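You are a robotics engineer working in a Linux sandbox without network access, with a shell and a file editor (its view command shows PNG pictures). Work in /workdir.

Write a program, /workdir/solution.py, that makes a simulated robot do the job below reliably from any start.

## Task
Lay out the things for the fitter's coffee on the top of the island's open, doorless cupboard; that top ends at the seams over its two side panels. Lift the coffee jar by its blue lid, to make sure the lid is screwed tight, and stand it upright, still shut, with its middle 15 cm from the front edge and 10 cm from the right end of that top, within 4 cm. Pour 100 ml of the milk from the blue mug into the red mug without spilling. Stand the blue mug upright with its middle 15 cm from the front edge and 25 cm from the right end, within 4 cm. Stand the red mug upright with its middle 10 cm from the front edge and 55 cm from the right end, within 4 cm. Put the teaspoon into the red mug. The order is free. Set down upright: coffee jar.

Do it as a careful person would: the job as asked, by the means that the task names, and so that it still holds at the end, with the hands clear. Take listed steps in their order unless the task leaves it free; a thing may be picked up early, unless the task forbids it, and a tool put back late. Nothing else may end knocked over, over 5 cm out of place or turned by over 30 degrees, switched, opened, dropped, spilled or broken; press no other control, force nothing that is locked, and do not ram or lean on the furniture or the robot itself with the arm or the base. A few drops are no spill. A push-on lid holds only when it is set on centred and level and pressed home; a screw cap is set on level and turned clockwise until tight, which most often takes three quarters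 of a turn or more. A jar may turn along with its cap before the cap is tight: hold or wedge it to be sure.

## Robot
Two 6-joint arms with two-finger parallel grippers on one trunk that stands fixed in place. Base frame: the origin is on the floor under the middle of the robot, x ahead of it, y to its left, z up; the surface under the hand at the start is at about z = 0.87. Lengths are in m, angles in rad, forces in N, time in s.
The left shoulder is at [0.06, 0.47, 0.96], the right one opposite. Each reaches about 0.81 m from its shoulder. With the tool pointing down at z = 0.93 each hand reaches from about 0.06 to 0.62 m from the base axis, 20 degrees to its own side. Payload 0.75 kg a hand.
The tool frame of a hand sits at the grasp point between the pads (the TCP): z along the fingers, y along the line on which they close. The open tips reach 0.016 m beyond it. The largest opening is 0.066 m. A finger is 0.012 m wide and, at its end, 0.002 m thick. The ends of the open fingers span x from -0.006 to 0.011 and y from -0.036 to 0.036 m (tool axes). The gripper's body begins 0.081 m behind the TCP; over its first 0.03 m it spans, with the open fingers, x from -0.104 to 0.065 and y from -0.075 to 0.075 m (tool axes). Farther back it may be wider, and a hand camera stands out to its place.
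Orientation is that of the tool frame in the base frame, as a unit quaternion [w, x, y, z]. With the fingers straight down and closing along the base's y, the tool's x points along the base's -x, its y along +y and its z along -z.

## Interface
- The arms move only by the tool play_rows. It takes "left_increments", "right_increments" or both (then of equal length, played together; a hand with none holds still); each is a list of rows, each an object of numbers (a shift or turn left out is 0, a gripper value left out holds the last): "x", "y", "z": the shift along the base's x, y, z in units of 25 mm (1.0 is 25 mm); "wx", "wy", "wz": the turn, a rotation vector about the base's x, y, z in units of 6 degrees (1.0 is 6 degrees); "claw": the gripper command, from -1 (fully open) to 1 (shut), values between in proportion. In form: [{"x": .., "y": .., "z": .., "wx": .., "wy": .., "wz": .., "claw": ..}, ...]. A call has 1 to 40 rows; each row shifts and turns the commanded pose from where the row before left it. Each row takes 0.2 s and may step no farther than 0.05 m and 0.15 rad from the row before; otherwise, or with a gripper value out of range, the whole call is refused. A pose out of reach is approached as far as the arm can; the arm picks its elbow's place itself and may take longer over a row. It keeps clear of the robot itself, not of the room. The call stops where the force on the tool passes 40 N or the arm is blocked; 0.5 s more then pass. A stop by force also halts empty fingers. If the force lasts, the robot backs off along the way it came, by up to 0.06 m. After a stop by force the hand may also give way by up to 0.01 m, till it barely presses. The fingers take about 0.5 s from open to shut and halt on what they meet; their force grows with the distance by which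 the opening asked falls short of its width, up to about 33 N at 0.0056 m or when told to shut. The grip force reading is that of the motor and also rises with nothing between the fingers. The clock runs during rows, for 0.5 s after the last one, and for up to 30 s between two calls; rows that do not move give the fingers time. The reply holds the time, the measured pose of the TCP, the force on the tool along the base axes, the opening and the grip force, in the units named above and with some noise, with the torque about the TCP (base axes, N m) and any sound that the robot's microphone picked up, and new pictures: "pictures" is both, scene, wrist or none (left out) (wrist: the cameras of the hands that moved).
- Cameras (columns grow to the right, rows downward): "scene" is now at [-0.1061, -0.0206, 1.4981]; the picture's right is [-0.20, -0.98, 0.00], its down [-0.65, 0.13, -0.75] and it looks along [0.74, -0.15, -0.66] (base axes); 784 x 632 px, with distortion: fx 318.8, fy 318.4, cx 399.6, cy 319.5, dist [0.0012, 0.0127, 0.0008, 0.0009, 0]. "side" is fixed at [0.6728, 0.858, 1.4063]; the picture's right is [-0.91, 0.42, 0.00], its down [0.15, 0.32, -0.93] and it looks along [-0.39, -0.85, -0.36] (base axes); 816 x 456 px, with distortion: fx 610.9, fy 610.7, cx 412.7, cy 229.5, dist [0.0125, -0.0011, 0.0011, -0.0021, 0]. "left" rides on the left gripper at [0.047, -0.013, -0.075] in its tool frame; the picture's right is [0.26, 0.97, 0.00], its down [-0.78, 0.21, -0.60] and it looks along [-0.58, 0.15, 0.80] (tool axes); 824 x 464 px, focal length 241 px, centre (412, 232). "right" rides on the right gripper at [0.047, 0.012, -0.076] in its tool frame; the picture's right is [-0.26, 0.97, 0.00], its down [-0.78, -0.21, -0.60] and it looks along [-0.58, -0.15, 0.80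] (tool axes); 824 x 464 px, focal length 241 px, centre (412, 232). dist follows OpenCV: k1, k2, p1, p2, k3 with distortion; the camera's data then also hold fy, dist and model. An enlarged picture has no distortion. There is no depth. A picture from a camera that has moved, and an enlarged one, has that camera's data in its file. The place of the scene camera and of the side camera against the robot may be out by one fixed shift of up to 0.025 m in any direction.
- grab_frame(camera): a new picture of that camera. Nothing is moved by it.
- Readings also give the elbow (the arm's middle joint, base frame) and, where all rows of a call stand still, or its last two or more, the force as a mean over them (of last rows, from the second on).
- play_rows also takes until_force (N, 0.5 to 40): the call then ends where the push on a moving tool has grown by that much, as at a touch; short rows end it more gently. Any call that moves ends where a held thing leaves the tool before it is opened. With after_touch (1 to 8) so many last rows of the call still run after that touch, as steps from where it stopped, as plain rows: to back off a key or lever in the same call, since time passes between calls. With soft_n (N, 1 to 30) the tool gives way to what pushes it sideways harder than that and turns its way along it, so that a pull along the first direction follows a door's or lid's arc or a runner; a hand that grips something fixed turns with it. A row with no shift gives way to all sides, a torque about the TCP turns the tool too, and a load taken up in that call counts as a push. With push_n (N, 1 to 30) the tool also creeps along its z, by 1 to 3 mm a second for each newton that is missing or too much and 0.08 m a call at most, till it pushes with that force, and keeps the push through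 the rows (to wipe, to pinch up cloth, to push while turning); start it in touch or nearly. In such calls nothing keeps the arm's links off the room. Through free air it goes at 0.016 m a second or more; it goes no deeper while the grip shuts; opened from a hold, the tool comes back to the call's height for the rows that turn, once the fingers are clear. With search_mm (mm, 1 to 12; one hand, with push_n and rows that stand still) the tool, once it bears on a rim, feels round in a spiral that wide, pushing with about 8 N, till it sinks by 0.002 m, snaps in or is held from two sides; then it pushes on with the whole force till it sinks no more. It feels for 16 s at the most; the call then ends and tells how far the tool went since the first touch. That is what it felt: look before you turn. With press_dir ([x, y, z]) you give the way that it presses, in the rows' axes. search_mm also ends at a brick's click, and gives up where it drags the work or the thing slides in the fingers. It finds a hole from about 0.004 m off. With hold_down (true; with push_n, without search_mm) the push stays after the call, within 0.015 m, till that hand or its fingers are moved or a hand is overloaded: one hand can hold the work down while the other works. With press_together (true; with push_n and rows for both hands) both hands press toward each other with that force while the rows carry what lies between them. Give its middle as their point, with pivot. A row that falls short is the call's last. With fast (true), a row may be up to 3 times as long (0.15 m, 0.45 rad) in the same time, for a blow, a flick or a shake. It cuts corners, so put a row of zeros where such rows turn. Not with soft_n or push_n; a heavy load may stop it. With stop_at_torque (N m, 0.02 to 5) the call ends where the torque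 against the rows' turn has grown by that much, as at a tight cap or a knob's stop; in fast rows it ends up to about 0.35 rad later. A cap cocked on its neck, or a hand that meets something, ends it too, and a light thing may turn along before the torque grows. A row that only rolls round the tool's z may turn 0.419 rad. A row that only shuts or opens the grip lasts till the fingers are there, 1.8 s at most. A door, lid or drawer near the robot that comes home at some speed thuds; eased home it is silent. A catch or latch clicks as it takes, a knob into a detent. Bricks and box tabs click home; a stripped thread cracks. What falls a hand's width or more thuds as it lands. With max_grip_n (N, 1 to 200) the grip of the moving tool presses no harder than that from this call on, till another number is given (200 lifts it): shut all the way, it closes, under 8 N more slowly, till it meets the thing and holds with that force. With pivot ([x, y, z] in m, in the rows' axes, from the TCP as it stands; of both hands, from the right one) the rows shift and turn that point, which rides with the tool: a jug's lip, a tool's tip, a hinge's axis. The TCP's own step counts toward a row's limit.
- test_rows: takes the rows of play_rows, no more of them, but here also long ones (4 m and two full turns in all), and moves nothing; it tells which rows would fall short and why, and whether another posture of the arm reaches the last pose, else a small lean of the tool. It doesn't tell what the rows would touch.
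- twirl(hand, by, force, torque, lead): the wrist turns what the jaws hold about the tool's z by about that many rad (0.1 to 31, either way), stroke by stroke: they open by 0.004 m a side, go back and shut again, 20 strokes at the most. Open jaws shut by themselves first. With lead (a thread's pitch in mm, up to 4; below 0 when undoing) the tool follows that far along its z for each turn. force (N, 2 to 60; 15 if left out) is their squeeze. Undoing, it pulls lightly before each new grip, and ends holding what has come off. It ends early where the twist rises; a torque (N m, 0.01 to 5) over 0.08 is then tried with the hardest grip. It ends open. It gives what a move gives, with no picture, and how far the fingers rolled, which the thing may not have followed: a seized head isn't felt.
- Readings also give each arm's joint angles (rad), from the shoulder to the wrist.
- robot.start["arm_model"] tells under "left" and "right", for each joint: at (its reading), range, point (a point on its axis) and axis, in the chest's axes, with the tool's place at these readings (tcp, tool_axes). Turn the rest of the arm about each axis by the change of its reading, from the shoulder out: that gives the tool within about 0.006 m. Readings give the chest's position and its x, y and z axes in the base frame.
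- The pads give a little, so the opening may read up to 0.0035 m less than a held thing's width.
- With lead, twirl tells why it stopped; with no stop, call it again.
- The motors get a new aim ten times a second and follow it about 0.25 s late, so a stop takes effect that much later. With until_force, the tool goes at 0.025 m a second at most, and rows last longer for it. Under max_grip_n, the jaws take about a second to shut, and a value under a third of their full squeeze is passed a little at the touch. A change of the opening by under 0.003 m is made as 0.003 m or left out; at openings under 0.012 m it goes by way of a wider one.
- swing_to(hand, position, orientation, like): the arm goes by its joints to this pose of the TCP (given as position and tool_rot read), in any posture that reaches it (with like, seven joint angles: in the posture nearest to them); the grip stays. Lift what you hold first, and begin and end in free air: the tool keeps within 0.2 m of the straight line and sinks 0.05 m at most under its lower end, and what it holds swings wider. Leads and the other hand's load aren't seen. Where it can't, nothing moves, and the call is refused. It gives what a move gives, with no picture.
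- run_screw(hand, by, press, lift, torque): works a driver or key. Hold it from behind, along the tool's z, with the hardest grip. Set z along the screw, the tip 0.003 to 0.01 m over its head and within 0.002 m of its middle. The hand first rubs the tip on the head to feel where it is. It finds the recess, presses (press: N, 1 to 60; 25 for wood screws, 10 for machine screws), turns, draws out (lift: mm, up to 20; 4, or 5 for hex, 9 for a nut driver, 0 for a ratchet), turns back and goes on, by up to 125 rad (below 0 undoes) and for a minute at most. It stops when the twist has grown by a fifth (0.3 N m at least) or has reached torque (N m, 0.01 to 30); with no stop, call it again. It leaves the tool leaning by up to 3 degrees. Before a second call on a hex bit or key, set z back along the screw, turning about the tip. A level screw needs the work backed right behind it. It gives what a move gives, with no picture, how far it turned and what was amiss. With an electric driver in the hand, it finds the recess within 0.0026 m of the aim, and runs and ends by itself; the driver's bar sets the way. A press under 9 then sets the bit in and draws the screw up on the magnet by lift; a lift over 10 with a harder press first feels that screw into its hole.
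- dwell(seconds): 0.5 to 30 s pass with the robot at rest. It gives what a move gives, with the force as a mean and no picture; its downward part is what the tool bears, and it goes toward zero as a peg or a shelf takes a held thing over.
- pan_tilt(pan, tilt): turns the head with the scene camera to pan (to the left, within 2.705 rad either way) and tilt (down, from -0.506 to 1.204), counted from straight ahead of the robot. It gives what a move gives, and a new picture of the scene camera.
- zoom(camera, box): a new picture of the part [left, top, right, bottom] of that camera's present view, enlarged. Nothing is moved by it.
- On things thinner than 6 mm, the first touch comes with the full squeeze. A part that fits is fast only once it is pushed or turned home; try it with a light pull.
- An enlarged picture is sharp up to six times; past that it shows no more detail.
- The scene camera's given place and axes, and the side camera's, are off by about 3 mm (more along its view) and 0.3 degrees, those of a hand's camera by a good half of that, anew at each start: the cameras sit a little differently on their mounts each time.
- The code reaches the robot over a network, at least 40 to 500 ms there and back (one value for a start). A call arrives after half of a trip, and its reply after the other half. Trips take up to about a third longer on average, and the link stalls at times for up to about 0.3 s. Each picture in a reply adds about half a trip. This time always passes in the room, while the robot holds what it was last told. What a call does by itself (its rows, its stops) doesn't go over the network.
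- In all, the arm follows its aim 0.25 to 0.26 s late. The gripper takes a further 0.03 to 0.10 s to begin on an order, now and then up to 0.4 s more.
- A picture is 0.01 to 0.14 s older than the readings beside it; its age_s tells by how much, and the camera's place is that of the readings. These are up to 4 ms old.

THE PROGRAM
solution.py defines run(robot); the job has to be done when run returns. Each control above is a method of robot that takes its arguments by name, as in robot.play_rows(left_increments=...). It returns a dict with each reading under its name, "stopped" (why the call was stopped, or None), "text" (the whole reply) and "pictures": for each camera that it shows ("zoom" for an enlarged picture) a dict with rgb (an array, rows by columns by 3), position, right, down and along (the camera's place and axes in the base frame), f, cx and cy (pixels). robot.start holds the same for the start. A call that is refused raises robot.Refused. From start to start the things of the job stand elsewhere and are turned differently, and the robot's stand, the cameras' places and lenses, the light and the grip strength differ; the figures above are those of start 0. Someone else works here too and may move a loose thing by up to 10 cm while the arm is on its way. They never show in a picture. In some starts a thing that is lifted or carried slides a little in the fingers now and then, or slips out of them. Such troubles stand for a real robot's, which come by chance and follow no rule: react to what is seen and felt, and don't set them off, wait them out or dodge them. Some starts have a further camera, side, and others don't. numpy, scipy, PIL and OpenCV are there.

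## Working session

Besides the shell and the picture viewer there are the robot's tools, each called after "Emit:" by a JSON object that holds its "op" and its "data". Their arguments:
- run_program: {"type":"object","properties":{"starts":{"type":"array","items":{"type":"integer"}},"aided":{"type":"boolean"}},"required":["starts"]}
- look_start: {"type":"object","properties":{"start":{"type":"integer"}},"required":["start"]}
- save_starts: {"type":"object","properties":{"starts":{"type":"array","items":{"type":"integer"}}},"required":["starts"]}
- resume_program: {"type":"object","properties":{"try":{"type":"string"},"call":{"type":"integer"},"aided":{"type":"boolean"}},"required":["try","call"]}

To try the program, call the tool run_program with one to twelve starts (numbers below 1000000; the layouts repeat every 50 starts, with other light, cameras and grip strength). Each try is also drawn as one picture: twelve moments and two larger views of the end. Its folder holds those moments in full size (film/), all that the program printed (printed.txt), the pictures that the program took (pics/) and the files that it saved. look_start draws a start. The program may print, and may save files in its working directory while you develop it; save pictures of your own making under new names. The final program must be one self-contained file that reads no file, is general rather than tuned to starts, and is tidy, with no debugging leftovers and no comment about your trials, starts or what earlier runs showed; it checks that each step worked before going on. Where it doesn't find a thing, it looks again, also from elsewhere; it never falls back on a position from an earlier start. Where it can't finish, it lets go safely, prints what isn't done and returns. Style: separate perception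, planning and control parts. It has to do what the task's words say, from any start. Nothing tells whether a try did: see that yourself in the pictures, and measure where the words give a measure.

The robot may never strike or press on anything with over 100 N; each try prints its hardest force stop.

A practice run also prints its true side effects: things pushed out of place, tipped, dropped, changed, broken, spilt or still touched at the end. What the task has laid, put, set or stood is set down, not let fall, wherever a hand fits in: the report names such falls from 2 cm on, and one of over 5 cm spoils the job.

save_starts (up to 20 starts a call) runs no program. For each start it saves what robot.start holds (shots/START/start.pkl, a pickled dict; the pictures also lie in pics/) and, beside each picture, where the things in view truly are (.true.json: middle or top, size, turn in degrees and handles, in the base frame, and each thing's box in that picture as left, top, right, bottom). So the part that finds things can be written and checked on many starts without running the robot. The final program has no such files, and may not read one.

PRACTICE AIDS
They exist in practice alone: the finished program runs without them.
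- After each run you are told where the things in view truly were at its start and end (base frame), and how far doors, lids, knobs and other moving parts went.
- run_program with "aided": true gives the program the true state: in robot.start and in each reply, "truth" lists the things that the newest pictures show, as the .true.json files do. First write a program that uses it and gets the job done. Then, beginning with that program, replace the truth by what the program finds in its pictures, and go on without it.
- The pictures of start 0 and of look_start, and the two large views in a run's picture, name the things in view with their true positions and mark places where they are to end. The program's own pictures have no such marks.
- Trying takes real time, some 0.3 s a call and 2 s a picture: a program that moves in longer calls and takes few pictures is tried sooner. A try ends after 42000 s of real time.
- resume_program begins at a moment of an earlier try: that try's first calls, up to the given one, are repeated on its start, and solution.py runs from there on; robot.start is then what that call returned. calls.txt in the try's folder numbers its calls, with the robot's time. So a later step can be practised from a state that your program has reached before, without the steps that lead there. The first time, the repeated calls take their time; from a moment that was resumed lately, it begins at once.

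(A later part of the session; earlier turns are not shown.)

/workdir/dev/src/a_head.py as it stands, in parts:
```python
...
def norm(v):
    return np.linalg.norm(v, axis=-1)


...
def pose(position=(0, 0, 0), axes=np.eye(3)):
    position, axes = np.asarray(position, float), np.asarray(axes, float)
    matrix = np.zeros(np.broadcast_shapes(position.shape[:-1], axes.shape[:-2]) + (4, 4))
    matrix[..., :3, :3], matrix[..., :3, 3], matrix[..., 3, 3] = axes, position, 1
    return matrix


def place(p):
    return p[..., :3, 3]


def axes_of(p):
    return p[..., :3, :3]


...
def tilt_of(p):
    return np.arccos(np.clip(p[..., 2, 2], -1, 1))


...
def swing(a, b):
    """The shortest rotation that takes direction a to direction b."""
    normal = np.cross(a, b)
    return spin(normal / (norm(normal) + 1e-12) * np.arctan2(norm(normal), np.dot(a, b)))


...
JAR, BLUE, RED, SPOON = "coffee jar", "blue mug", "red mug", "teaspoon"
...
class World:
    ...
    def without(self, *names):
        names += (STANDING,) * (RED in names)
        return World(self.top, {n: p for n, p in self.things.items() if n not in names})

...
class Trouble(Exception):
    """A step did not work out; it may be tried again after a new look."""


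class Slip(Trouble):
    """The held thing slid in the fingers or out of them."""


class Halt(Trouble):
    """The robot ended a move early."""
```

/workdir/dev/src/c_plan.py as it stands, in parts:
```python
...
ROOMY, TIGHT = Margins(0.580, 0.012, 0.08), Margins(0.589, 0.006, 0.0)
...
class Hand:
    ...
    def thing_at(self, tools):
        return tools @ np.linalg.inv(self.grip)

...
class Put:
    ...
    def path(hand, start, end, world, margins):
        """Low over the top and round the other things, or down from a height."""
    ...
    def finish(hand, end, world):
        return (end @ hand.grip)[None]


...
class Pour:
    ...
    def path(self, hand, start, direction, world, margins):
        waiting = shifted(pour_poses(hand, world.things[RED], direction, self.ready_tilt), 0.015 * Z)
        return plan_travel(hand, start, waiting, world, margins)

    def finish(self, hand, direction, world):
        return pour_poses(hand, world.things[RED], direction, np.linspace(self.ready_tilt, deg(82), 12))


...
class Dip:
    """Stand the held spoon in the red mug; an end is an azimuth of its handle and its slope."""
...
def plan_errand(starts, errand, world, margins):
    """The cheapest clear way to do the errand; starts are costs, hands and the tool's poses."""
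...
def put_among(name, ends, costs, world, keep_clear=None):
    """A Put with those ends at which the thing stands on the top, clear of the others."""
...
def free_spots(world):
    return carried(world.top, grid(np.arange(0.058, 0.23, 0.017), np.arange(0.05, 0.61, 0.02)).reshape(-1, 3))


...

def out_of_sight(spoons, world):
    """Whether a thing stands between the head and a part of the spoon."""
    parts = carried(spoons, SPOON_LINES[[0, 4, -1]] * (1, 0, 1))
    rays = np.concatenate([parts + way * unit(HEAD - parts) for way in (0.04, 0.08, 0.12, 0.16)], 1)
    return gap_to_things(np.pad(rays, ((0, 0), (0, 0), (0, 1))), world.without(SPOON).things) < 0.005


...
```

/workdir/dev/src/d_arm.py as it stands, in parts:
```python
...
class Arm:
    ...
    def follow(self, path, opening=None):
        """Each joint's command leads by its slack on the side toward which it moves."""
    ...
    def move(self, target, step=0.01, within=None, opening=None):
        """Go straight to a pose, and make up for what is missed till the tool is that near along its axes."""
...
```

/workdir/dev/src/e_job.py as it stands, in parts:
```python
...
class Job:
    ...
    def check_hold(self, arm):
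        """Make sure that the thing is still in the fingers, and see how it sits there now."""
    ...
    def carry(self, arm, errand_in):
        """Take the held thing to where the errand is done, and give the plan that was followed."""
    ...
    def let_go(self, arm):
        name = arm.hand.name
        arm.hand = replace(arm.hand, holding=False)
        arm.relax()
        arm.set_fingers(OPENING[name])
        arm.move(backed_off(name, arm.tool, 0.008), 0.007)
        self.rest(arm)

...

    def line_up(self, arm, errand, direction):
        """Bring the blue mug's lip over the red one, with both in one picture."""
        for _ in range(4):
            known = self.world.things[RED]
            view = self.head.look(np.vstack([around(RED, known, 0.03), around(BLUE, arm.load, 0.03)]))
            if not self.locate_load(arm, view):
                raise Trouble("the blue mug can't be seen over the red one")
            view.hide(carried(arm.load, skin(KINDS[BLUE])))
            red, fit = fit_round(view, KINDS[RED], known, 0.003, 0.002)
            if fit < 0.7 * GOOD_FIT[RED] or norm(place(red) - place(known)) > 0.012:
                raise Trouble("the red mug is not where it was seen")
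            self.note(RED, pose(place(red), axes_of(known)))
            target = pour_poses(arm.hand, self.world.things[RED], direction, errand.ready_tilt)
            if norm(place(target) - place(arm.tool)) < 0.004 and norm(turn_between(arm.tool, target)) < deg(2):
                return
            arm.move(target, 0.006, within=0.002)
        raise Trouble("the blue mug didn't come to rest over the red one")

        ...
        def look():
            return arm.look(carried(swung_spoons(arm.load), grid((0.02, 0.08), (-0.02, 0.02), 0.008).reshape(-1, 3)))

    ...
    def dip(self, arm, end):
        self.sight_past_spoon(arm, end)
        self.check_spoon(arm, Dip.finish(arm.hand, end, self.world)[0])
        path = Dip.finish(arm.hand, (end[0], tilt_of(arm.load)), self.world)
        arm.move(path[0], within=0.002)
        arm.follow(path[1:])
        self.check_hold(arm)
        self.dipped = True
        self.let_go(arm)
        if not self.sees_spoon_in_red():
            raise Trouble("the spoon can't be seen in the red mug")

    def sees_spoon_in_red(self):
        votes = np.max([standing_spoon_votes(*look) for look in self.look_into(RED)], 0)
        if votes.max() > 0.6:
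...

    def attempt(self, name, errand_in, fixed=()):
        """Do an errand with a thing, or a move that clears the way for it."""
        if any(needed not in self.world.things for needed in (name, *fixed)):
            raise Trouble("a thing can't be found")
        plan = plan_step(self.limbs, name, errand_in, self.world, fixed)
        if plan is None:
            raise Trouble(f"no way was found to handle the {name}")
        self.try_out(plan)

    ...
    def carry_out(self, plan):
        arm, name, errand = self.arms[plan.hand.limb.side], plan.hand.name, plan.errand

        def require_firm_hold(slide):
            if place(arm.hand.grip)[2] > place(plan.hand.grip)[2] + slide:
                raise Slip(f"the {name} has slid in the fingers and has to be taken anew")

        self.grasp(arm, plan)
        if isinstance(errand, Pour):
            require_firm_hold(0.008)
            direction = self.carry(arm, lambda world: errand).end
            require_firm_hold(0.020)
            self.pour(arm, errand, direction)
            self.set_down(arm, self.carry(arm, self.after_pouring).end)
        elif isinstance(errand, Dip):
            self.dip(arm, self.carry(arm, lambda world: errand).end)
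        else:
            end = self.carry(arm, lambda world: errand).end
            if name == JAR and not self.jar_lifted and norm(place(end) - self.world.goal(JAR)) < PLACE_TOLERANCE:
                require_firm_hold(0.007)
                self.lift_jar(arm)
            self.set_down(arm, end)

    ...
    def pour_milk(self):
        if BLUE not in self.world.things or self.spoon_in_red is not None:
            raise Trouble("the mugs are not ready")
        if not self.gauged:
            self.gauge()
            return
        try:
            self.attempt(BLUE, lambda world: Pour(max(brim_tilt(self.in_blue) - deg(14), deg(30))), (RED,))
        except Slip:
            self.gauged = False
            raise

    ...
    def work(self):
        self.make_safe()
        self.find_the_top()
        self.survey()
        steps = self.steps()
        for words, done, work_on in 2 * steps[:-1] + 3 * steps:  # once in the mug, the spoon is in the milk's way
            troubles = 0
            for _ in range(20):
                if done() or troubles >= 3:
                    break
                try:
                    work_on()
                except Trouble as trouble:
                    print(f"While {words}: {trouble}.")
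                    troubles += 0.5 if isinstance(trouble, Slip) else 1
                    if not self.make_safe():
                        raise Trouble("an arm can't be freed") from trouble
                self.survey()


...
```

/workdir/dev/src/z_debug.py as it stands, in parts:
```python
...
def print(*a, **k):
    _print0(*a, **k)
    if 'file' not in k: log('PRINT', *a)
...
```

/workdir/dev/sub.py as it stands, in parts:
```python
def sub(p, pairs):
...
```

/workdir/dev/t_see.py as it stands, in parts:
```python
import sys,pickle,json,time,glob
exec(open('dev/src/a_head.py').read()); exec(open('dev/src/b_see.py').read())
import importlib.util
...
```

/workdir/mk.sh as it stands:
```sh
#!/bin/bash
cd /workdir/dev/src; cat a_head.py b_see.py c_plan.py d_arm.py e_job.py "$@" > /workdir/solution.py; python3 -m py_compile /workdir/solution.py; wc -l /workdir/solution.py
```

```bash
cd /workdir; d=$(ls -d runs/036_start125); cat $d/printed.txt | head -12; tail -n +$(grep -n "PLAN.*Pour" $d/log.txt | head -1 | cut -d: -f1) $d/log.txt | head -40; grep -h -A8 "PLAN.*Pour" runs/03[4-6]*/log.txt | grep "path z" | head -50
```

```text
While standing the red mug in its place: something was moved.
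While pouring the milk: the blue mug slipped out of the fingers.
While pouring the milk: a thing can't be found.
While pouring the milk: a thing can't be found.
While pouring the milk: a thing can't be found.
While standing the blue mug in its place: a thing can't be found.
While standing the blue mug in its place: a thing can't be found.
While standing the blue mug in its place: a thing can't be found.
While standing the red mug in its place: a thing can't be found.
While standing the red mug in its place: a thing can't be found.
While standing the red mug in its place: a thing can't be found.
While pouring the milk: a thing can't be found.
[133 t201] PLAN left blue mug Pour lean 0 az 125 end 70.0
[136 t208]  sight blue 0.96 off [ 1.1 -9.9  2.7] slant [-2.   2.3  0. ] head 120
[138 t211]  sight blue 0.96 off [  0.9 -10.2   2.5] slant [-2.   2.1  0. ] head 120
[140 t215]  shut w 4.0 shift [ 0.4  0.  -1.4]
[142 t216]  hold 0.80 w 4.0 moved [ 0.6 -1.9 -1.7] [-0.7  0.1  0. ]
[142 t216]   path z [ 34  84 120 138 174 159] tilt [ 0  0  5 21 37 42]
[143 t221] STOPPED stopped in row 18 (left hand): the held thing left the tool; the commanded pose  [[0.348, 0.132, 1.079], [0.27, -0.506, 1.164]]
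[143 t221] PRINT While pouring the milk: the blue mug slipped out of the fingers.
[143 t221] RECOVER [('blue mug', True, 0.0), (None, False, 0.066)] fit 0.80
[146 t226]   move left [ 0.3  0.3 -6.6]
[160 t257] survey coffee[147  99]0 teaspoon[ 63 234]-63
[160 t257] PRINT While pouring the milk: a thing can't be found.
[160 t257] RECOVER [(None, False, 0.066), (None, False, 0.066)] fit 0.00
[173 t284] survey coffee[146  99]0 teaspoon[ 78 208]122
[173 t284] PRINT While pouring the milk: a thing can't be found.
[173 t284] RECOVER [(None, False, 0.066), (None, False, 0.066)] fit 0.00
[186 t311] survey coffee[147  99]0 teaspoon[ 78 208]122
[186 t311] PRINT While pouring the milk: a thing can't be found.
[186 t311] RECOVER [(None, False, 0.066), (None, False, 0.066)] fit 0.00
[199 t337] survey coffee[146  99]0 teaspoon[ 78 208]122
[199 t337] PRINT While standing the blue mug in its place: a thing can't be found.
[199 t337] RECOVER [(None, False, 0.066), (None, False, 0.066)] fit 0.00
[212 t364] survey coffee[146  99]0 teaspoon[ 77 209]123
[212 t364] PRINT While standing the blue mug in its place: a thing can't be found.
[212 t364] RECOVER [(None, False, 0.066), (None, False, 0.066)] fit 0.00
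[225 t391] survey coffee[147  99]0 teaspoon[ 78 208]122
[225 t391] PRINT While standing the blue mug in its place: a thing can't be found.
[225 t391] RECOVER [(None, False, 0.066), (None, False, 0.066)] fit 0.00
[238 t418] survey coffee[146  99]0 teaspoon[ 77 208]124
[238 t418] PRINT While standing the red mug in its place: a thing can't be found.
[238 t418] RECOVER [(None, False, 0.066), (None, False, 0.066)] fit 0.00
[251 t444] survey coffee[147  99]0 teaspoon[ 78 208]122
[251 t444] PRINT While standing the red mug in its place: a thing can't be found.
[251 t444] RECOVER [(None, False, 0.066), (None, False, 0.066)] fit 0.00
[264 t471] survey coffee[147  99]0 teaspoon[ 78 208]122
[264 t471] PRINT While standing the red mug in its place: a thing can't be found.
[264 t471] RECOVER [(None, False, 0.066), (None, False, 0.066)] fit 0.00
[277 t498] survey coffee[147  99]0 teaspoon[ 77 208]124
[277 t498] PRINT While pouring the milk: a thing can't be found.
[277 t498] RECOVER [(None, False, 0.066), (None, False, 0.066)] fit 0.00
[141 t265]   path z [ 35  84 118 122 126 130 135 140 146 153 144] tilt [ 2  6  9 11 14 18 23 27 32 36 39]
[147 t247]   path z [ 33  84 119 122 125 130 136 146 159] tilt [ 0  1  3  9 15 22 28 34 41]
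[170 t273]   path z [ 36  84  94 104 114 123 132 141 151 163 177 174 129] tilt [ 1  6  8 11 15 19 23 27 31 35 39 42 42]
[101 t194]   path z [ 37  99 121 123 128 134 144 159] tilt [ 0  3  7 13 20 27 33 40]
[108 t167]   path z [ 41  99 120 123 128 133 141 151 144] tilt [ 2  7  9 13 18 24 30 36 40]
[136 t214]   path z [ 40 100 120 133 159] tilt [ 0  0  9 25 40]
[133 t213]   path z [ 39  89 122 130 150 130] tilt [ 3 10 16 24 35 39]
[129 t224]   path z [ 36  96 118 122 126 130 134 139 145 153 145] tilt [ 1  7 10 13 16 19 23 27 31 36 38]
[124 t186]   path z [ 35  95 118 122 126 130 133 136 139 143 148 156 129] tilt [ 0  0  1  6 10 14 18 23 27 32 36 40 41]
[132 t201]   path z [ 38 101 123 125 127 130 134 141 151 144] tilt [ 2  5  8 11 16 20 25 30 36 39]
[106 t204]   path z [ 36  85 119 121 124 128 133 138 145 155 129] tilt [ 2  8 12 14 18 22 26 31 36 41 42]
[128 t205]   path z [ 39  82  92 103 113 123 132 142 153 165 179 175 130] tilt [ 0  0  4  8 12 16 20 24 28 32 36 39 39]
[109 t175]   path z [ 32  82 117 122 128 135 143 155 129] tilt [ 1  1  3 10 17 24 31 37 40]
[168 t281]   path z [ 37  82  95 109 125 143 164 189 144] tilt [ 2  2  8 14 21 28 35 41 41]
[133 t220]   path z [ 40 100 121 123 127 133 142 154 129] tilt [ 0  0  4 11 18 24 31 38 40]
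[129 t199]   path z [ 34  84 118 119 122 126 133 144 159] tilt [ 1  1  2  9 16 22 29 36 43]
[116 t182]   path z [ 41 103 125 147 129] tilt [ 3 11 19 35 40]
[135 t230]   path z [ 35  85 118 120 123 129 139 153 129] tilt [ 0  0  2 10 17 25 33 40 43]
[79 t127]   path z [ 33  58  74  89 104 120 136 154 174 174 129] tilt [ 1  2  7 12 17 22 27 32 36 39 39]
[162 t259]   path z [ 36  85 118 132 160] tilt [ 2  9 15 25 38]
[131 t236]   path z [ 35  95 119 124 129 133 137 142 147 154 145] tilt [ 0  0  2  7 12 17 22 26 31 36 39]
[201 t300]   path z [ 37  86 118 126 149 130] tilt [ 3 10 15 23 35 39]
[142 t216]   path z [ 34  84 120 138 174 159] tilt [ 0  0  5 21 37 42]
[182 t321]   path z [ 38 101 122 124 125 128 133 142 154 129] tilt [ 1  5  8 12 17 22 28 33 39 41]
```

```bash
cd /workdir; cp -r dev/src dev/src_bak_ctx10a; cat dev/t_plan.py; cat dev/sm.sh; cat dev/sub.py
```

```text
import sys,pickle,json,time,glob
for f in ('a_head','b_see','c_plan'): exec(open(f'dev/src/{f}.py').read())
np.set_printoptions(precision=3,suppress=True,linewidth=200)
def mx(t):
    y=np.radians(t['yaw']); return np.array(t['centre'])-0.019*np.array([np.cos(y),np.sin(y),0])
def P(p,yaw): return pose((p[0],p[1],TABLE),about(Z,deg(yaw)))
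def world_of(s):
    J=[]
    for f in glob.glob(f'shots/{s}/pics/*.true.json'):
        j=json.load(open(f)); J+=j if isinstance(j,list) else j['things']
    tr={t['name']:t for t in J}; mugs=sorted({tuple(t['centre']):t for t in J if t['name']=='mug'}.values(),key=lambda t:-mx(t)[1])
    top=np.array([t for t in J if 'cupboard' in t['name']][0]['top'])
    return World(pose(top-[0.142,0.326,0]),{JAR:P(tr[JAR]['centre'],0),BLUE:P(mx(mugs[0]),mugs[0]['yaw']),RED:P(mx(mugs[1]),mugs[1]['yaw']),SPOON:P(tr[SPOON]['centre'],tr[SPOON]['yaw'])})
def at(w,n): p=w.on_top(place(w.things[n])); return f'({p[0]*100:.0f},{p[1]*100:.0f},{np.degrees(heading(w.things[n])):.0f})'
def lean(h): return int(round(np.degrees(np.arccos(-h.grip[2,2]))))
def simulate(w,verbose=False):
    L,R=Limb('left'),Limb('right'); limbs=[L,R]; log=['s'+at(w,SPOON)]; tmax=0
    steps=[(JAR,lambda w:put_at_goal(JAR,w),R,()),(RED,lambda w:put_at_goal(RED,w),L,()),(BLUE,lambda w:Pour(deg(40)),L,(RED,)),(BLUE,lambda w:put_at_goal(BLUE,w),R,()),(SPOON,lambda w:Dip(),L,(RED,))]
    done=set()
    for rnd in range(2):
      for k,(name,errand,taker,fixed) in enumerate(steps):
        for attempt in range(7):
            if k in done or (k in(0,1,3) and w.miss(name)<0.02): break
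            t=time.time(); p=(k==2 and attempt==0 and plan_spoon_ready(limbs,w)) or plan_step(limbs,name,errand,w,fixed); tmax=max(tmax,time.time()-t)
            if p is None: log.append(f'FAIL{k}'); break
            n=p.hand.name; tag=f"{p.hand.limb.side[0].upper()}{n[0] if n!=SPOON else 's'}{lean(p.hand) or ''}"
            if isinstance(p.errand,Put) and n==RED and STANDING in w.things: w.things[STANDING]=p.end@np.linalg.inv(w.things[RED])@w.things[STANDING]
            if isinstance(p.errand,Put): w.things[n]=p.end; log.append(tag+('*' if n in GOALS and w.miss(n)<0.02 else at(w,n)))
            elif isinstance(p.errand,Dip): del w.things[SPOON]; w.things[STANDING]=pose(place(w.things[RED]),about(Z,p.end[0])); done.add(k); log.append(tag+f'dip{np.degrees(p.end[0]):.0f}/{np.degrees(p.end[1]):.0f}')
            else:
                done.add(k); t=time.time(); dip=None; start=p.carry[-1]
                q=plan_errand([(0,p.hand,start)],put_anywhere(BLUE,w,place(w.things[RED]),R,keep_clear=room_needed(dip,w) if dip else None),w,ROOMY); tmax=max(tmax,time.time()-t)
                verbose and print((place(p.hand.thing_at(p.carry))[::3,2]*1e3-870).astype(int),np.degrees(tilt_of(p.hand.thing_at(p.carry)))[::3].astype(int)); log.append(tag+f'pour{np.degrees(p.end):.0f}'+('' if q else 'FAILput'))
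                if q: w.things[BLUE]=q.end; log[-1]+=at(w,BLUE)
    return ' '.join(log)+f' | {tmax:.1f}s'
if __name__=='__main__':
    for s in map(int,sys.argv[1:]):
        w=world_of(s%20); rng=np.random.default_rng(s)
        if s>=20:
            for n in w.things:
                for k in range(200):
                    p=pose(place(w.things[n])+np.r_[rng.uniform(-0.07,0.07,2),0],about(Z,rng.uniform(0,7)))
                    if len(put_among(n,p[None],np.zeros(1),w).ends): w.things[n]=p; break
        pickle.dump(w.__dict__,open(f'/tmp/w{s}.pkl','wb')); print(s,place(w.top)[:2],simulate(w,'V' in __import__('os').environ),flush=True)
#!/bin/bash
for f in runs/$1*/log.txt; do echo "$(basename $(dirname $f)) $(grep -h GAUGE $f | grep -v 'red 0.0' | awk '{printf "all %.0f red %.0f; ", $5, $9}') $(grep -h FULL $f | sed -E 's/.*want ([0-9.]+).*seen ([0-9.]+).*(\[[0-9, ]+\])$/want \1 seen \2 true \3/') HELD $(grep -h HELD $f | awk '{printf "%s ", $5}') standing $(grep -h ' standing [0-9]' $f | awk '{printf "%s ", $5}') force $(grep -c '  force' $f) plans $(grep -c PLAN $f)"; done
def sub(p, pairs):
    p='/workdir/dev/src/'+p; s=open(p).read()
    for a,b in pairs:
        if isinstance(a,tuple):
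            i=s.index(a[0]); j=s.index(a[1],i); s=s[:i]+b+s[j:]
        else:
            assert s.count(a)==1,(p,a,s.count(a)); s=s.replace(a,b)
    open(p,'w').write(s)
```

```bash
cd /workdir; cat > /tmp/ed.py <<'EOF'
exec(open('/workdir/dev/sub.py').read())
sub('a_head.py',[('''    """A step did not work out; it may be tried again after a new look."""
''','''    """A step did not work out; it may be tried again after a new look."""
    weight = 1.0  # how much of the patience with a step it uses up
'''),('''    """The held thing slid in the fingers or out of them."""
''','''    """The held thing slid in the fingers or out of them."""
    weight = 0.5


class Missing(Trouble):
    """A thing was not found from any side."""
    weight = 3.0
''')])
sub('c_plan.py',[('''def out_of_sight(spoons, world):''','''def put_alongside(tipped, world):
    """The spots from which the blue mug has little more than to be raised to come into that pose."""
    spots = free_spots(world)
    ends = pose(spots, swing(tipped[:3, 2], Z) @ axes_of(tipped))
    return put_among(BLUE, ends, norm((spots - place(tipped))[:, :2]) / 0.02, world)


def out_of_sight(spoons, world):''')])
sub('e_job.py',[('''        path = Dip.finish(arm.hand, (end[0], tilt_of(arm.load)), self.world)
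        arm.move(path[0], within=0.002)
        arm.follow(path[1:])
        self.check_hold(arm)
        self.dipped = True
        self.let_go(arm)
''','''        path = Dip.finish(arm.hand, (end[0], tilt_of(arm.load)), self.world)
        arm.move(path[0], within=0.002)
        self.check_hold(arm)
        self.dipped = True
        try:
            arm.follow(path[1:])
        except Halt:
            arm.move(path[0])  # straight back out of the mug
            raise
        self.let_go(arm)
'''),('''    def line_up(self, arm, errand, direction):''','''    def bring_alongside(self, arm, errand, direction):
        """Carry the milk low and level for as much of the way to the red mug as can be."""
        put = put_alongside(arm.hand.thing_at(errand.finish(arm.hand, direction, self.world)[0]), self.world)
        plan = plan_errand([(0, arm.hand, arm.tool)], put, self.world, TIGHT)
        if plan and errand.path(arm.hand, plan.carry[-1], direction, self.world, TIGHT) is not None:
            self.carry(arm, lambda world: put)

    def line_up(self, arm, errand, direction):'''),
('''            require_firm_hold(0.008)
            direction''','''            self.bring_alongside(arm, errand, plan.end)
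            require_firm_hold(0.008)
            direction'''),
('''        if any(needed not in self.world.things for needed in (name, *fixed)):
            raise Trouble("a thing can't be found")
''','''        self.require(name, *fixed)
'''),
('''    def attempt(self, name, errand_in, fixed=()):''','''    def require(self, *names):
        for name in names:
            if name not in self.world.things:
                raise Missing(f"the {name} can't be found")

    def attempt(self, name, errand_in, fixed=()):'''),
('''        if BLUE not in self.world.things or self.spoon_in_red is not None:
            raise Trouble("the mugs are not ready")
''','''        self.require(BLUE)
        if self.spoon_in_red is not None:
            raise Trouble("the spoon is in the milk's way")
'''),
('troubles += 0.5 if isinstance(trouble, Slip) else 1','troubles += trouble.weight')])
s=open('dev/t_plan.py').read()
s=s.replace("""done.add(k); t=time.time(); dip=None; start=p.carry[-1]
""","""done.add(k); t=time.time(); dip=None; start=p.carry[-1]; w1=w.without(BLUE)
                tip=p.hand.thing_at(p.errand.finish(p.hand,p.end,w1)[0]); al=plan_errand([(0,p.hand,p.carry[0])],put_alongside(tip,w1),w1,TIGHT)
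                up=al and plan_errand([(0,p.hand,al.carry[-1])],p.errand,w1,TIGHT)
                print('   along',f'{time.time()-t:.1f}s',len(p.carry),'->',al and len(al.carry),al and f'off {norm((place(al.end)-place(tip))[:2])*1e3:.0f}',up and (len(up.carry),round(np.degrees(up.end-p.end)),(place(p.hand.thing_at(up.carry))[::2,2]*1e3-870).astype(int),np.degrees(tilt_of(p.hand.thing_at(up.carry)))[::2].astype(int)))
""")
open('dev/t_plan.py','w').write(s)
EOF
python3 /tmp/ed.py; (python3 dev/t_plan.py 0 1 2 3 4 5 6 7 8 9 > /tmp/p1.txt 2>&1 & python3 dev/t_plan.py 10 11 12 13 14 15 16 17 18 19 > /tmp/p2.txt 2>&1; wait); cat /tmp/p1.txt /tmp/p2.txt
```

```text
   along 0.1s 35 -> 27 off 172 (18, 0, array([ 20,  58,  97, 120, 132, 150, 175, 174, 144]), array([ 0,  5, 11, 15, 20, 27, 35, 40, 40]))
0 [ 0.258 -0.451] s(5,39,-88) Rc9* Rr28* Rs(6,27,-80) Lbpour70(6,43,20) Rb* Rs15dip90/74 | 0.6s
   along 0.2s 27 -> 21 off 98 (15, 0, array([ 20,  57,  96, 118, 126, 140, 159, 129]), array([ 0,  6, 12, 16, 22, 30, 40, 39]))
1 [ 0.208 -0.401] s(7,32,177) Rc9* Lr10* Rs15(18,39,0) Lbpour70(6,43,-60) Rb* Ls15dip255/74 | 0.5s
   along 0.2s 18 -> 7 off 194 (16, 0, array([ 20,  59,  98, 117, 121, 132, 149, 144]), array([ 0,  4,  9, 13, 19, 26, 35, 39]))
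2 [ 0.258 -0.401] s(8,28,175) Rc9* Lb(23,59,160) Lr10* Rs(6,27,-80) Lbpour70(8,41,40) Rb* Ls30dip330/74 | 1.3s
   along 0.4s 17 -> 7 off 210 (17, 0, array([ 20,  59,  99, 118, 119, 127, 140, 159, 129]), array([ 0,  7, 14, 17, 19, 25, 32, 40, 39]))
3 [ 0.308 -0.351] s(9,29,-23) Rc20* Lr20* Rs(6,25,-80) Lbpour70(8,39,60) Rb20* Ls30dip345/74 | 0.6s
   along 0.3s 18 -> 21 off 24 (15, 0, array([ 20,  59,  98, 118, 124, 138, 159, 129]), array([ 0,  2,  4,  8, 18, 29, 40, 39]))
4 [ 0.258 -0.351] s(10,25,124) Rc9* Lb(23,59,40) Lr* Rs(6,25,-80) Lbpour70(8,39,-60) Rb10* Ls30dip345/74 | 1.1s
   along 0.2s 17 -> 6 off 168 (18, 0, array([ 20,  58,  98, 121, 132, 150, 175, 174, 144]), array([ 0,  4,  9, 13, 19, 27, 35, 39, 39]))
5 [ 0.258 -0.401] s(4,23,-49) Rc9* Lb(21,57,120) Lr* Rs(6,27,-80) Lbpour70(8,41,20) Rb* Ls30dip330/74 | 1.4s
   along 0.1s 17 -> 6 off 182 (16, 0, array([ 20,  58,  97, 117, 122, 133, 149, 144]), array([ 0,  4,  8, 11, 18, 27, 35, 39]))
6 [ 0.208 -0.451] s(8,31,151) Rc9* Lb(21,59,20) Lr10* Rs(11,37,-20) Lbpour70(8,45,-80) Rb* Rs15dip90/74 | 1.4s
   along 0.3s 14 -> 8 off 165 (19, 0, array([ 20,  52,  85, 118, 125, 140, 161, 189, 159, 129]), array([ 0,  4,  8, 12, 15, 22, 31, 40, 39, 39]))
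7 [ 0.308 -0.401] s(7,27,92) Rc32* Lr35* Rs(6,27,-80) Lb10pour70(6,41,60) Rb10* Ls30dip345/74 | 0.5s
   along 0.4s 27 -> 24 off 39 (20, 0, array([ 20,  50,  76, 106, 138, 173, 210, 213, 179, 146]), array([ 0,  0,  7, 14, 22, 29, 36, 39, 39, 39]))
8 [ 0.258 -0.351] s(6,30,124) Rc32* Lb(23,59,80) Lr10* Rs15(8,21,-60) Lbpour70(8,35,40) Rb* Ls30dip285/74 | 5.4s
   along 0.1s 32 -> 25 off 173 (15, 0, array([ 20,  58,  97, 117, 124, 138, 159, 129]), array([ 0,  4,  9, 14, 21, 30, 39, 39]))
9 [ 0.208 -0.451] s(4,31,-99) Rc9* Lr20* Lbpour70(6,45,-120) Rb* Ls15dip0/74 | 0.7s
   along 0.1s 29 -> 22 off 168 (18, 0, array([ 20,  58,  97, 121, 132, 150, 175, 174, 144]), array([ 0,  6, 12, 16, 21, 28, 35, 39, 39]))
10 [ 0.258 -0.451] s(4,17,68) Rc9* Lb(21,59,20) Lr35* Lbpour70(6,45,20) Rb* Rc9(18,9,0) Rs15(11,41,0) Ls15dip240/74 Rc9* | 2.2s
   along 0.2s 16 -> 6 off 170 (18, 0, array([ 20,  53,  88, 123, 158, 147, 146, 153, 144]), array([ 0,  4,  9, 13, 18, 20, 26, 35, 39]))
11 [ 0.258 -0.401] s(4,31,-65) Rc9* Lr20* Rs(6,27,-80) Lbpour70(8,41,20) Rb* Ls30dip330/74 | 0.5s
   along 0.2s 17 -> 6 off 170 (18, 0, array([ 20,  53,  88, 123, 158, 147, 146, 153, 144]), array([ 0,  4,  9, 13, 18, 20, 26, 35, 39]))
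12 [ 0.258 -0.401] s(10,25,112) Rc9* Lr10* Rs(6,27,-80) Lbpour70(8,41,20) Rb* Ls30dip330/74 | 0.4s
   along 0.1s 17 -> 6 off 165 (18, 0, array([ 20,  58,  97, 121, 133, 151, 175, 174, 144]), array([ 0,  4,  9, 13, 19, 27, 35, 40, 40]))
13 [ 0.208 -0.451] s(6,22,135) Rc9* Lb(21,57,140) Lr* Rs15(11,39,20) Lbpour70(6,45,20) Rb* Rs15dip90/74 | 1.4s
   along 0.1s 25 -> 27 off 14 (15, 0, array([ 20,  59, 100, 119, 125, 138, 159, 129]), array([ 0,  0,  0,  5, 17, 28, 39, 40]))
14 [ 0.258 -0.351] s(8,27,-72) Rc20* Lb(23,59,60) Lr* Ls15(18,35,-60) Lbpour70(6,35,40) Rb* Ls15dip0/74 | 1.1s
   along 0.5s 33 -> 26 off 59 (16, 0, array([ 20,  48,  74, 103, 135, 171, 174, 144]), array([ 0,  4, 10, 18, 27, 35, 39, 39]))
15 [ 0.258 -0.351] s(5,23,-83) Rc9* Lr20* Lbpour70(8,37,80) Rb* Ls30dip345/74 | 0.7s
   along 0.1s 26 -> 19 off 168 (18, 0, array([ 20,  58,  97, 121, 132, 150, 175, 174, 144]), array([ 0,  6, 12, 16, 21, 28, 35, 39, 39]))
16 [ 0.258 -0.451] s(5,25,122) Rc9* Lb(21,59,-80) Rr28* Rs(11,39,20) Lbpour70(6,45,-100) Rb* Rs15dip90/81 | 0.7s
   along 0.0s 39 -> None None None
17 [ 0.308 -0.401] s(3,29,98) Rc20* Lr35* Rs(6,27,-80) Lbpour70(6,43,40) Rb10* Ls30dip345/74 | 0.5s
   along 0.1s 24 -> 23 off 31 (16, 0, array([ 20,  47,  71,  99, 132, 169, 174, 144]), array([ 0,  6, 11, 18, 27, 35, 39, 39]))
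18 [ 0.308 -0.351] s(2,37,-81) Rc32* Lb(9,37,-120) Lr* Lbpour70(9,41,-100) Rb28* Ls15(11,39,0) Ls15dip270/74 | 1.0s
   along 0.1s 29 -> 22 off 170 (18, 0, array([ 20,  58,  97, 121, 132, 150, 175, 174, 144]), array([ 0,  6, 12, 16, 21, 28, 35, 39, 39]))
19 [ 0.258 -0.451] s(6,35,180) Rc9* Lb(21,59,20) Lr20* Rs(11,39,20) Lbpour70(6,45,20) Rb* Rsdip90/74 | 1.2s
```

```bash
cd /workdir; cat > /tmp/ed.py <<'EOF'
exec(open('/workdir/dev/sub.py').read())
sub('c_plan.py',[(('def put_alongside(','def out_of_sight('),'')])
sub('e_job.py',[(('    def bring_alongside(','    def line_up('),''),('''            self.bring_alongside(arm, errand, plan.end)
''','')])
s=open('dev/t_plan.py').read()
i=s.index("; w1=w.without(BLUE)"); j=s.index("                q=plan_errand")
open('dev/t_plan.py','w').write(s[:i]+"\n"+s[j:])
EOF
python3 /tmp/ed.py; diff -r dev/src dev/src_bak_ctx10a; ./mk.sh z_debug.py; cat dev/src/b_see.py | sed -n 1,280p
```

```text
diff -r dev/src/a_head.py dev/src_bak_ctx10a/a_head.py
223d222
<     weight = 1.0  # how much of the patience with a step it uses up
228,233d226
<     weight = 0.5
< 
< 
< class Missing(Trouble):
<     """A thing was not found from any side."""
<     weight = 3.0
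diff -r dev/src/e_job.py dev/src_bak_ctx10a/e_job.py
426a427
>         arm.follow(path[1:])
429,433d429
<         try:
<             arm.follow(path[1:])
<         except Halt:
<             arm.move(path[0])  # straight back out of the mug
<             raise
449,453d444
<     def require(self, *names):
<         for name in names:
<             if name not in self.world.things:
<                 raise Missing(f"the {name} can't be found")
< 
456c447,448
<         self.require(name, *fixed)
---
>         if any(needed not in self.world.things for needed in (name, *fixed)):
>             raise Trouble("a thing can't be found")
541,543c533,534
<         self.require(BLUE)
<         if self.spoon_in_red is not None:
<             raise Trouble("the spoon is in the milk's way")
---
>         if BLUE not in self.world.things or self.spoon_in_red is not None:
>             raise Trouble("the mugs are not ready")
584c575
<                     troubles += trouble.weight
---
>                     troubles += 0.5 if isinstance(trouble, Slip) else 1
2315 /workdir/solution.py
# ======================================================================================
# Perception
# ======================================================================================

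# Corners of the open finger on the side of +y, in the tool frame: four at each of four sections.
FINGER = np.array([[x, 0.0331 + y, z] for z, xs, ys in (
    (0.016, (-0.0017, 0.0082), (0.0, 0.0021)),
    (-0.020, (-0.0146, 0.0150), (0.0035, 0.0190)),
    (-0.045, (-0.024, 0.023), (0.008, 0.040)),
    (-0.065, (-0.030, 0.018), (0.012, 0.050))) for x in xs for y in ys])


class View:
    """A picture with its camera."""

    def __init__(self, picture):
        self.rgb = np.asarray(picture["rgb"], np.float32)
        self.size = np.array(self.rgb.shape[1::-1])
        u, _, vt = np.linalg.svd(np.c_[picture["right"], picture["down"], picture["along"]])
        self.camera = pose(picture["position"], u @ vt)
        self.focal = np.array([picture["f"], picture.get("fy", picture["f"])])
        self.centre = np.array([picture["cx"], picture["cy"]]) - 0.5
        self.distortion = picture.get("dist")
        self.hidden = np.zeros(self.rgb.shape[:2], np.float32)
        self.tints = {}

    def project(self, points):
        local = (points - place(self.camera)) @ axes_of(self.camera)
        flat = local[..., :2] / np.maximum(local[..., 2:], np.maximum(norm(local[..., None, :2]) / 7, 1e-3))
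        if self.distortion is not None:
            k1, k2, p1, p2, k3 = self.distortion
            x, y = flat[..., 0], flat[..., 1]
            r = np.minimum(x * x + y * y, 4)
            gain = 1 + k1 * r + k2 * r ** 2 + k3 * r ** 3
            flat = np.stack([x * gain + 2 * p1 * x * y + p2 * (r + 2 * x * x),
                             y * gain + p1 * (r + 2 * y * y) + 2 * p2 * x * y], -1)
        return flat * self.focal + self.centre

    def scale(self, point):
        """Pixels to the metre at that point."""
        return self.focal[0] / max(0.02, (point - place(self.camera)) @ self.camera[:3, 2])

    def box(self, points):
        """The part of the picture that holds these points, as zoom takes it."""
        pixels = self.project(np.reshape(points, (-1, 3)))
        low = np.clip(pixels.min(0), 0, self.size - 40)
        return [int(v) for v in np.r_[low, np.clip(pixels.max(0), low + 40, self.size)]]

    @staticmethod
    def sample(image, pixels, outside=0.0):
        rows = pixels.astype(np.float32).reshape(-1, pixels.shape[-2], 2)
        values = cv2.remap(image, rows, None, cv2.INTER_LINEAR, borderValue=(outside,) * 3)
        return values.reshape(pixels.shape[:-1] + image.shape[2:])

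    def shows(self, pixels):
        inside = np.all((pixels > 3) & (pixels < self.size - 4), -1)
        return inside & (self.sample(self.hidden, pixels) < 0.5)

    def silhouette(self, points, margin=0):
        """The mask of a convex shape, given by points that lie close enough to follow it out of the picture."""
        mask = np.zeros(self.hidden.shape, np.float32)
        points = np.reshape(points, (-1, 3))
        points = points[unit(points - place(self.camera)) @ self.camera[:3, 2] > 0.15]
        if len(points):
            hull = cv2.convexHull(np.round(self.project(points)).astype(np.int32))
            cv2.fillConvexPoly(mask, hull, 1)
            cv2.polylines(mask, [hull], True, 1, max(1, 2 * int(np.ceil(margin))))
        return mask

    def hide(self, points, margin=0):
        self.hidden = np.maximum(self.hidden, self.silhouette(points, margin))

    def tint(self, colour):
        if colour not in self.tints:
            r, g, b = np.moveaxis(cv2.GaussianBlur(self.rgb, (0, 0), 0.8), 2, 0)
            self.tints[colour] = (b - r if colour == "blue" else r - 2 * g + 0.6 * b) / (r + g + b + 40)
        return self.tints[colour]

    def painted(self, colour):
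        """1 where the picture has that colour, 0 where not."""
        return np.clip((self.tint(colour) - (0.06 if colour == "blue" else 0.10)) / 0.08, 0, 1)


def find_mount(view, mount):
    """Where a hand's camera truly sits in the tool frame, from the outline of the open fingers."""
    grey, position = view.rgb.mean(2), place(mount).copy()

    def pixels_from(camera, points):
        view.camera = pose(camera, axes_of(mount))
        return view.project(points)

    for reach in (14, 10, 6, 4, 3, 3):
        points, normals = [], []
        for corners in (FINGER[:8], FINGER[:8] * [1, -1, 1]):
            pixels = pixels_from(position, corners)
            hull = cv2.convexHull(pixels.astype(np.float32), returnPoints=False)[:, 0]
            for i, j in np.sort(np.c_[hull, np.roll(hull, -1)]):
                side = pixels[j] - pixels[i]
                if i < 4 and norm(side) > 9:
                    normal = unit([side[1], -side[0]])
                    shares = np.linspace(0.2, 0.8, 10) if j < 4 else np.linspace(0.06, 0.5, 10)
                    points += list(corners[i] + shares[:, None] * (corners[j] - corners[i]))
                    normals += [normal * np.sign(normal @ (pixels[i] - pixels.mean(0)))] * 10
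        points, normals = np.array(points), np.array(normals)
        pixels, steps = pixels_from(position, points), np.arange(-reach - 2, reach + 2.1, 0.5)
        profile = view.sample(grey, pixels[:, None] + steps[:, None] * normals[:, None])
        rise = ndimage.gaussian_filter1d(profile, 1.5, axis=1, order=1) * (abs(steps) <= reach)
        offsets = peak_centre(rise, steps, steps[np.argmax(rise / (profile + 10), 1)], 2.1)
        slopes = np.stack([((pixels_from(position + 1e-5 * e, points) - pixels) * normals).sum(1) / 1e-5
                           for e in np.eye(3)], 1)
        position = position + robust_step(slopes, offsets, np.clip(rise.max(1) / 8, 0, 1), 0.15 * reach,
                                          place(mount) - position, np.full(3, 0.003))
    return pose(position, axes_of(mount))


def peak_centre(strength, steps, near, width):
    strength = strength * (abs(steps - near[:, None]) <= width)
    strength = np.maximum(strength - 0.5 * strength.max(1, keepdims=True), 0)
    return (strength * steps).sum(1) / (strength.sum(1) + 1e-9)


def robust_step(slopes, offsets, weights, tolerance, prior, prior_sd):
    """Least squares that disregards offsets much farther off than the tolerance."""
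    step = np.zeros(slopes.shape[1])
    for k in range(8):
        w = weights / (1 + ((offsets - slopes @ step) / (tolerance * (1 + 3 * 0.5 ** k))) ** 2) ** 2
        step = np.linalg.solve(slopes.T @ (w[:, None] * slopes) + np.diag(prior_sd ** -2.0),
                               slopes.T @ (w * offsets) + prior * prior_sd ** -2.0)
    return step


# ---- The top -------------------------------------------------------------------------

def find_top(view):
    """The top's pose from its front edge and the brown edges of its side panels, or None."""
    step = 0.002
    xs, ys = np.arange(0.10, 0.56, step), np.arange(-0.62, 0.46, step)
    width, panel = round(TOP_WIDTH / step), round(PANEL / step)

    def front_edge(yaw):
        """The board's face is a band a little darker than the top, with the dark opening below it."""
        frame = pose(TABLE * Z, about(Z, yaw))
        flat = view.sample(view.rgb, view.project(carried(frame, grid(xs, ys))))
        rise = ndimage.gaussian_filter1d(np.log(flat.sum(2) + 30), 0.8, axis=0, order=1)
        rise = ndimage.uniform_filter1d(np.clip(rise, -0.3, 0.3), width, axis=1)
        edge = (rise[:-5] + 0.7 * rise[5:])[:-70].max(1)
        return edge.max(), np.argmax(edge) + 5, frame, flat

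    plainness, front, frame, flat = max(map(front_edge, deg(np.arange(-6, 6.1, 0.5))), key=lambda e: e[0])
    band = flat[front + 4:front + 60]
    brown = np.median((band[..., 0] - band[..., 1]) / (band.sum(2) + 30), 0)
    strip = ndimage.uniform_filter1d(brown, panel)
    half, rights = panel // 2 + 1, np.arange(2 * panel, len(ys) - width - 2 * panel)
    right = (np.minimum(strip[rights - half], strip[rights + half])
             - np.maximum(strip[rights - half - panel], strip[rights + half + panel]))
    left = strip[rights + width - half] - strip[rights + width - half - panel]
    score = np.minimum(right, 0.025) + 0.5 * np.clip(left, 0, 0.015)
    if plainness < 0.06 or score.max() < 0.01:
        return None
    return frame @ pose((xs[front], ys[rights[np.argmax(score)]], 0))


# ---- Mugs and lid --------------------------------------------------------------------

def skin(kind):
    return np.vstack([circle(*ring) for ring in kind.profile])


def around(name, p, margin):
    """Points that span a thing and some room round it."""
    return np.vstack([carried(p, circle(radius + margin, h)[::12] + x * X)
                      for x, radius, height in KINDS[name].posts for h in (-0.3 * margin, height + 0.3 * margin)])


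def head_of(name):
    """The middle of a thing's upper face, in its own frame."""
    return Z * KINDS[name].profile[-1][1] if name != SPOON else Z * 0.008


def search_round(view, kind, feet):
    """The few feet, of those given, at which an upright thing of this kind best explains the colours."""
    (_, low), (_, high) = kind.profile[0], kind.profile[-1]
    radius = max(r for r, _ in kind.profile)
    toward = place(view.camera) - feet
    facing = np.arctan2(toward[:, 1], toward[:, 0])[:, None]
    side = np.arccos(np.clip(radius / norm(toward[:, :2]), 0, 0.95))[:, None]
    paint = view.painted(kind.colour)

    def share(*rings):
        pixels = view.project(feet[:, None] + np.concatenate([circle(*r) for r in rings], 1))
        shown = view.shows(pixels)
        return (view.sample(paint, pixels) * shown).sum(1) / (shown.sum(1) + 3)

    wall, whole = facing + side * np.linspace(-0.8, 0.8, 7), facing + deg(np.arange(0, 360, 30))
    heights = low + (high - low) * np.array([0.15, 0.4, 0.65, 0.85])
    inside = [(radius - 0.002, h, wall) for h in heights]
    outside = [(radius + 0.008, h, facing + side * np.array([-1, 1])) for h in heights]
    outside += [(radius + 0.004, low - 0.005, wall), (radius + 0.008, high, np.pi + wall)]
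    (outside if kind.lip else inside).append((radius - 0.011, high, whole))
    return best_few(feet, share(*inside) - share(*outside), 0.2, 0.03)


def search_near(view, kind, guess, within):
    """The few feet near a guess at which the thing's outline best meets the edges of its colour."""
    points, normals = outline(view, kind, guess)
    scale = view.scale(carried(guess, kind.profile[-1][1] * Z))
    slope = np.gradient(cv2.GaussianBlur(view.tint(kind.colour), (0, 0), 1.0))[::-1]
    slack = cv2.getStructuringElement(cv2.MORPH_ELLIPSE, (2 * int(0.0018 * scale) + 1,) * 2)
    steps = np.arange(-within, within + 0.001, 0.003)
    shifts = np.vstack([grid(steps, steps, z).reshape(-1, 3) for z in np.arange(-0.015, 0.016, 0.005)])
    angles, score = np.round(np.arctan2(normals[:, 1], normals[:, 0]) / deg(20)) * deg(20), 0
    for angle in np.unique(angles):
        fall = -slope[0] * np.cos(angle) - slope[1] * np.sin(angle)
        aslant = abs(slope[1] * np.cos(angle) - slope[0] * np.sin(angle))
        edge = np.clip((fall - 2 * aslant - 0.003) / 0.006, 0, 1) * (1 - view.hidden)
        pixels = view.project(points[angles == angle] + shifts[:, None])
        score += view.sample(cv2.dilate(edge.astype(np.float32), slack), pixels).sum(1)
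    return best_few(place(guess) + shifts, score / len(points), 0.1, 0.012)


def best_few(feet, score, least, apart):
    found = []
    while len(found) < 4 and score.max() > least:
        found.append(feet[np.argmax(score)])
        score[norm(feet - found[-1]) < apart] = 0
    return found


def best_fit(view, kind, feet, tilt_sd, height_sd):
    """The best fitting pose of a thing that stands near one of these feet, and how well it fits."""
    best = (None, 0.0)
    for foot in feet:
        best = max(best, fit_round(view, kind, pose(foot), tilt_sd, height_sd), key=lambda fit: fit[1])
        if best[1] > 0.6:
            break
    return best


def spaced(view, loop, count):
    """Points evenly spread in the picture along a closed loop, with their outward normals there."""
    loop = np.vstack([loop, loop[:1]])
    pixels = view.project(loop)
    sides = np.diff(pixels, axis=0)
    lengths = norm(sides) + 1e-9
    reached = np.r_[0, np.cumsum(lengths)]
    wanted = (np.arange(count) + 0.5) / count * reached[-1]
    i = np.clip(np.searchsorted(reached, wanted) - 1, 0, len(lengths) - 1)
    points = loop[i] + ((wanted - reached[i]) / lengths[i])[:, None] * (loop[i + 1] - loop[i])
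    normals = np.c_[sides[i, 1], -sides[i, 0]] / lengths[i, None]
    return points, normals * np.sign(np.sum(normals * (view.project(points) - pixels.mean(0))))


def outline(view, kind, p):
    """Points where the thing's colour ends, with normals that point out of the colour."""
    surface = carried(p, skin(kind))
    hull = cv2.convexHull(view.project(surface).astype(np.float32), returnPoints=False)[:, 0]
    points, normals = spaced(view, surface[hull], 160)
    if kind.lip and (place(view.camera) - place(p)) @ p[:3, 2] > kind.lip[1] + 0.02:
        lip, outward = spaced(view, carried(p, circle(*kind.lip)), 80)
        points, normals = np.vstack([points, lip]), np.vstack([normals, -outward])
    return points, normals


def colour_edges(view, colour, pixels, normals, reach):
    """How far along each normal the colour ends, and how plainly."""
    steps = np.arange(-reach - 2, reach + 2.1, 0.5)
    rays = pixels[:, None] + steps[:, None] * normals[:, None]
    beside = 1.5 * np.c_[-normals[:, 1], normals[:, 0]][:, None]
    tint, rgb = (sum(view.sample(image, rays + k * beside) for k in (-1, 0, 1)) / 3
                 for image in (view.tint(colour), view.rgb))
    fall = -2 * ndimage.gaussian_filter1d(tint, 2, axis=1, order=1)
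    best = np.argmax(fall * np.exp(-0.5 * (steps / (0.8 * reach)) ** 2) * (abs(steps) <= reach), 1)
    strength = fall[np.arange(len(best)), best]
    change = norm(ndimage.gaussian_filter1d(rgb, 1.5, axis=1, order=1))
    return peak_centre(change, steps, steps[best], 1.6), (strength > 0.008) * np.clip(strength / 0.025, 0, 1)


def fit_round(view, kind, guess, tilt_sd=0.1, height_sd=0.03):
    """The pose that lays the outline on the picture's edges, and the share of it that fits."""
    p, middle = guess, Z * (kind.profile[0][1] + kind.profile[-1][1]) / 2
```

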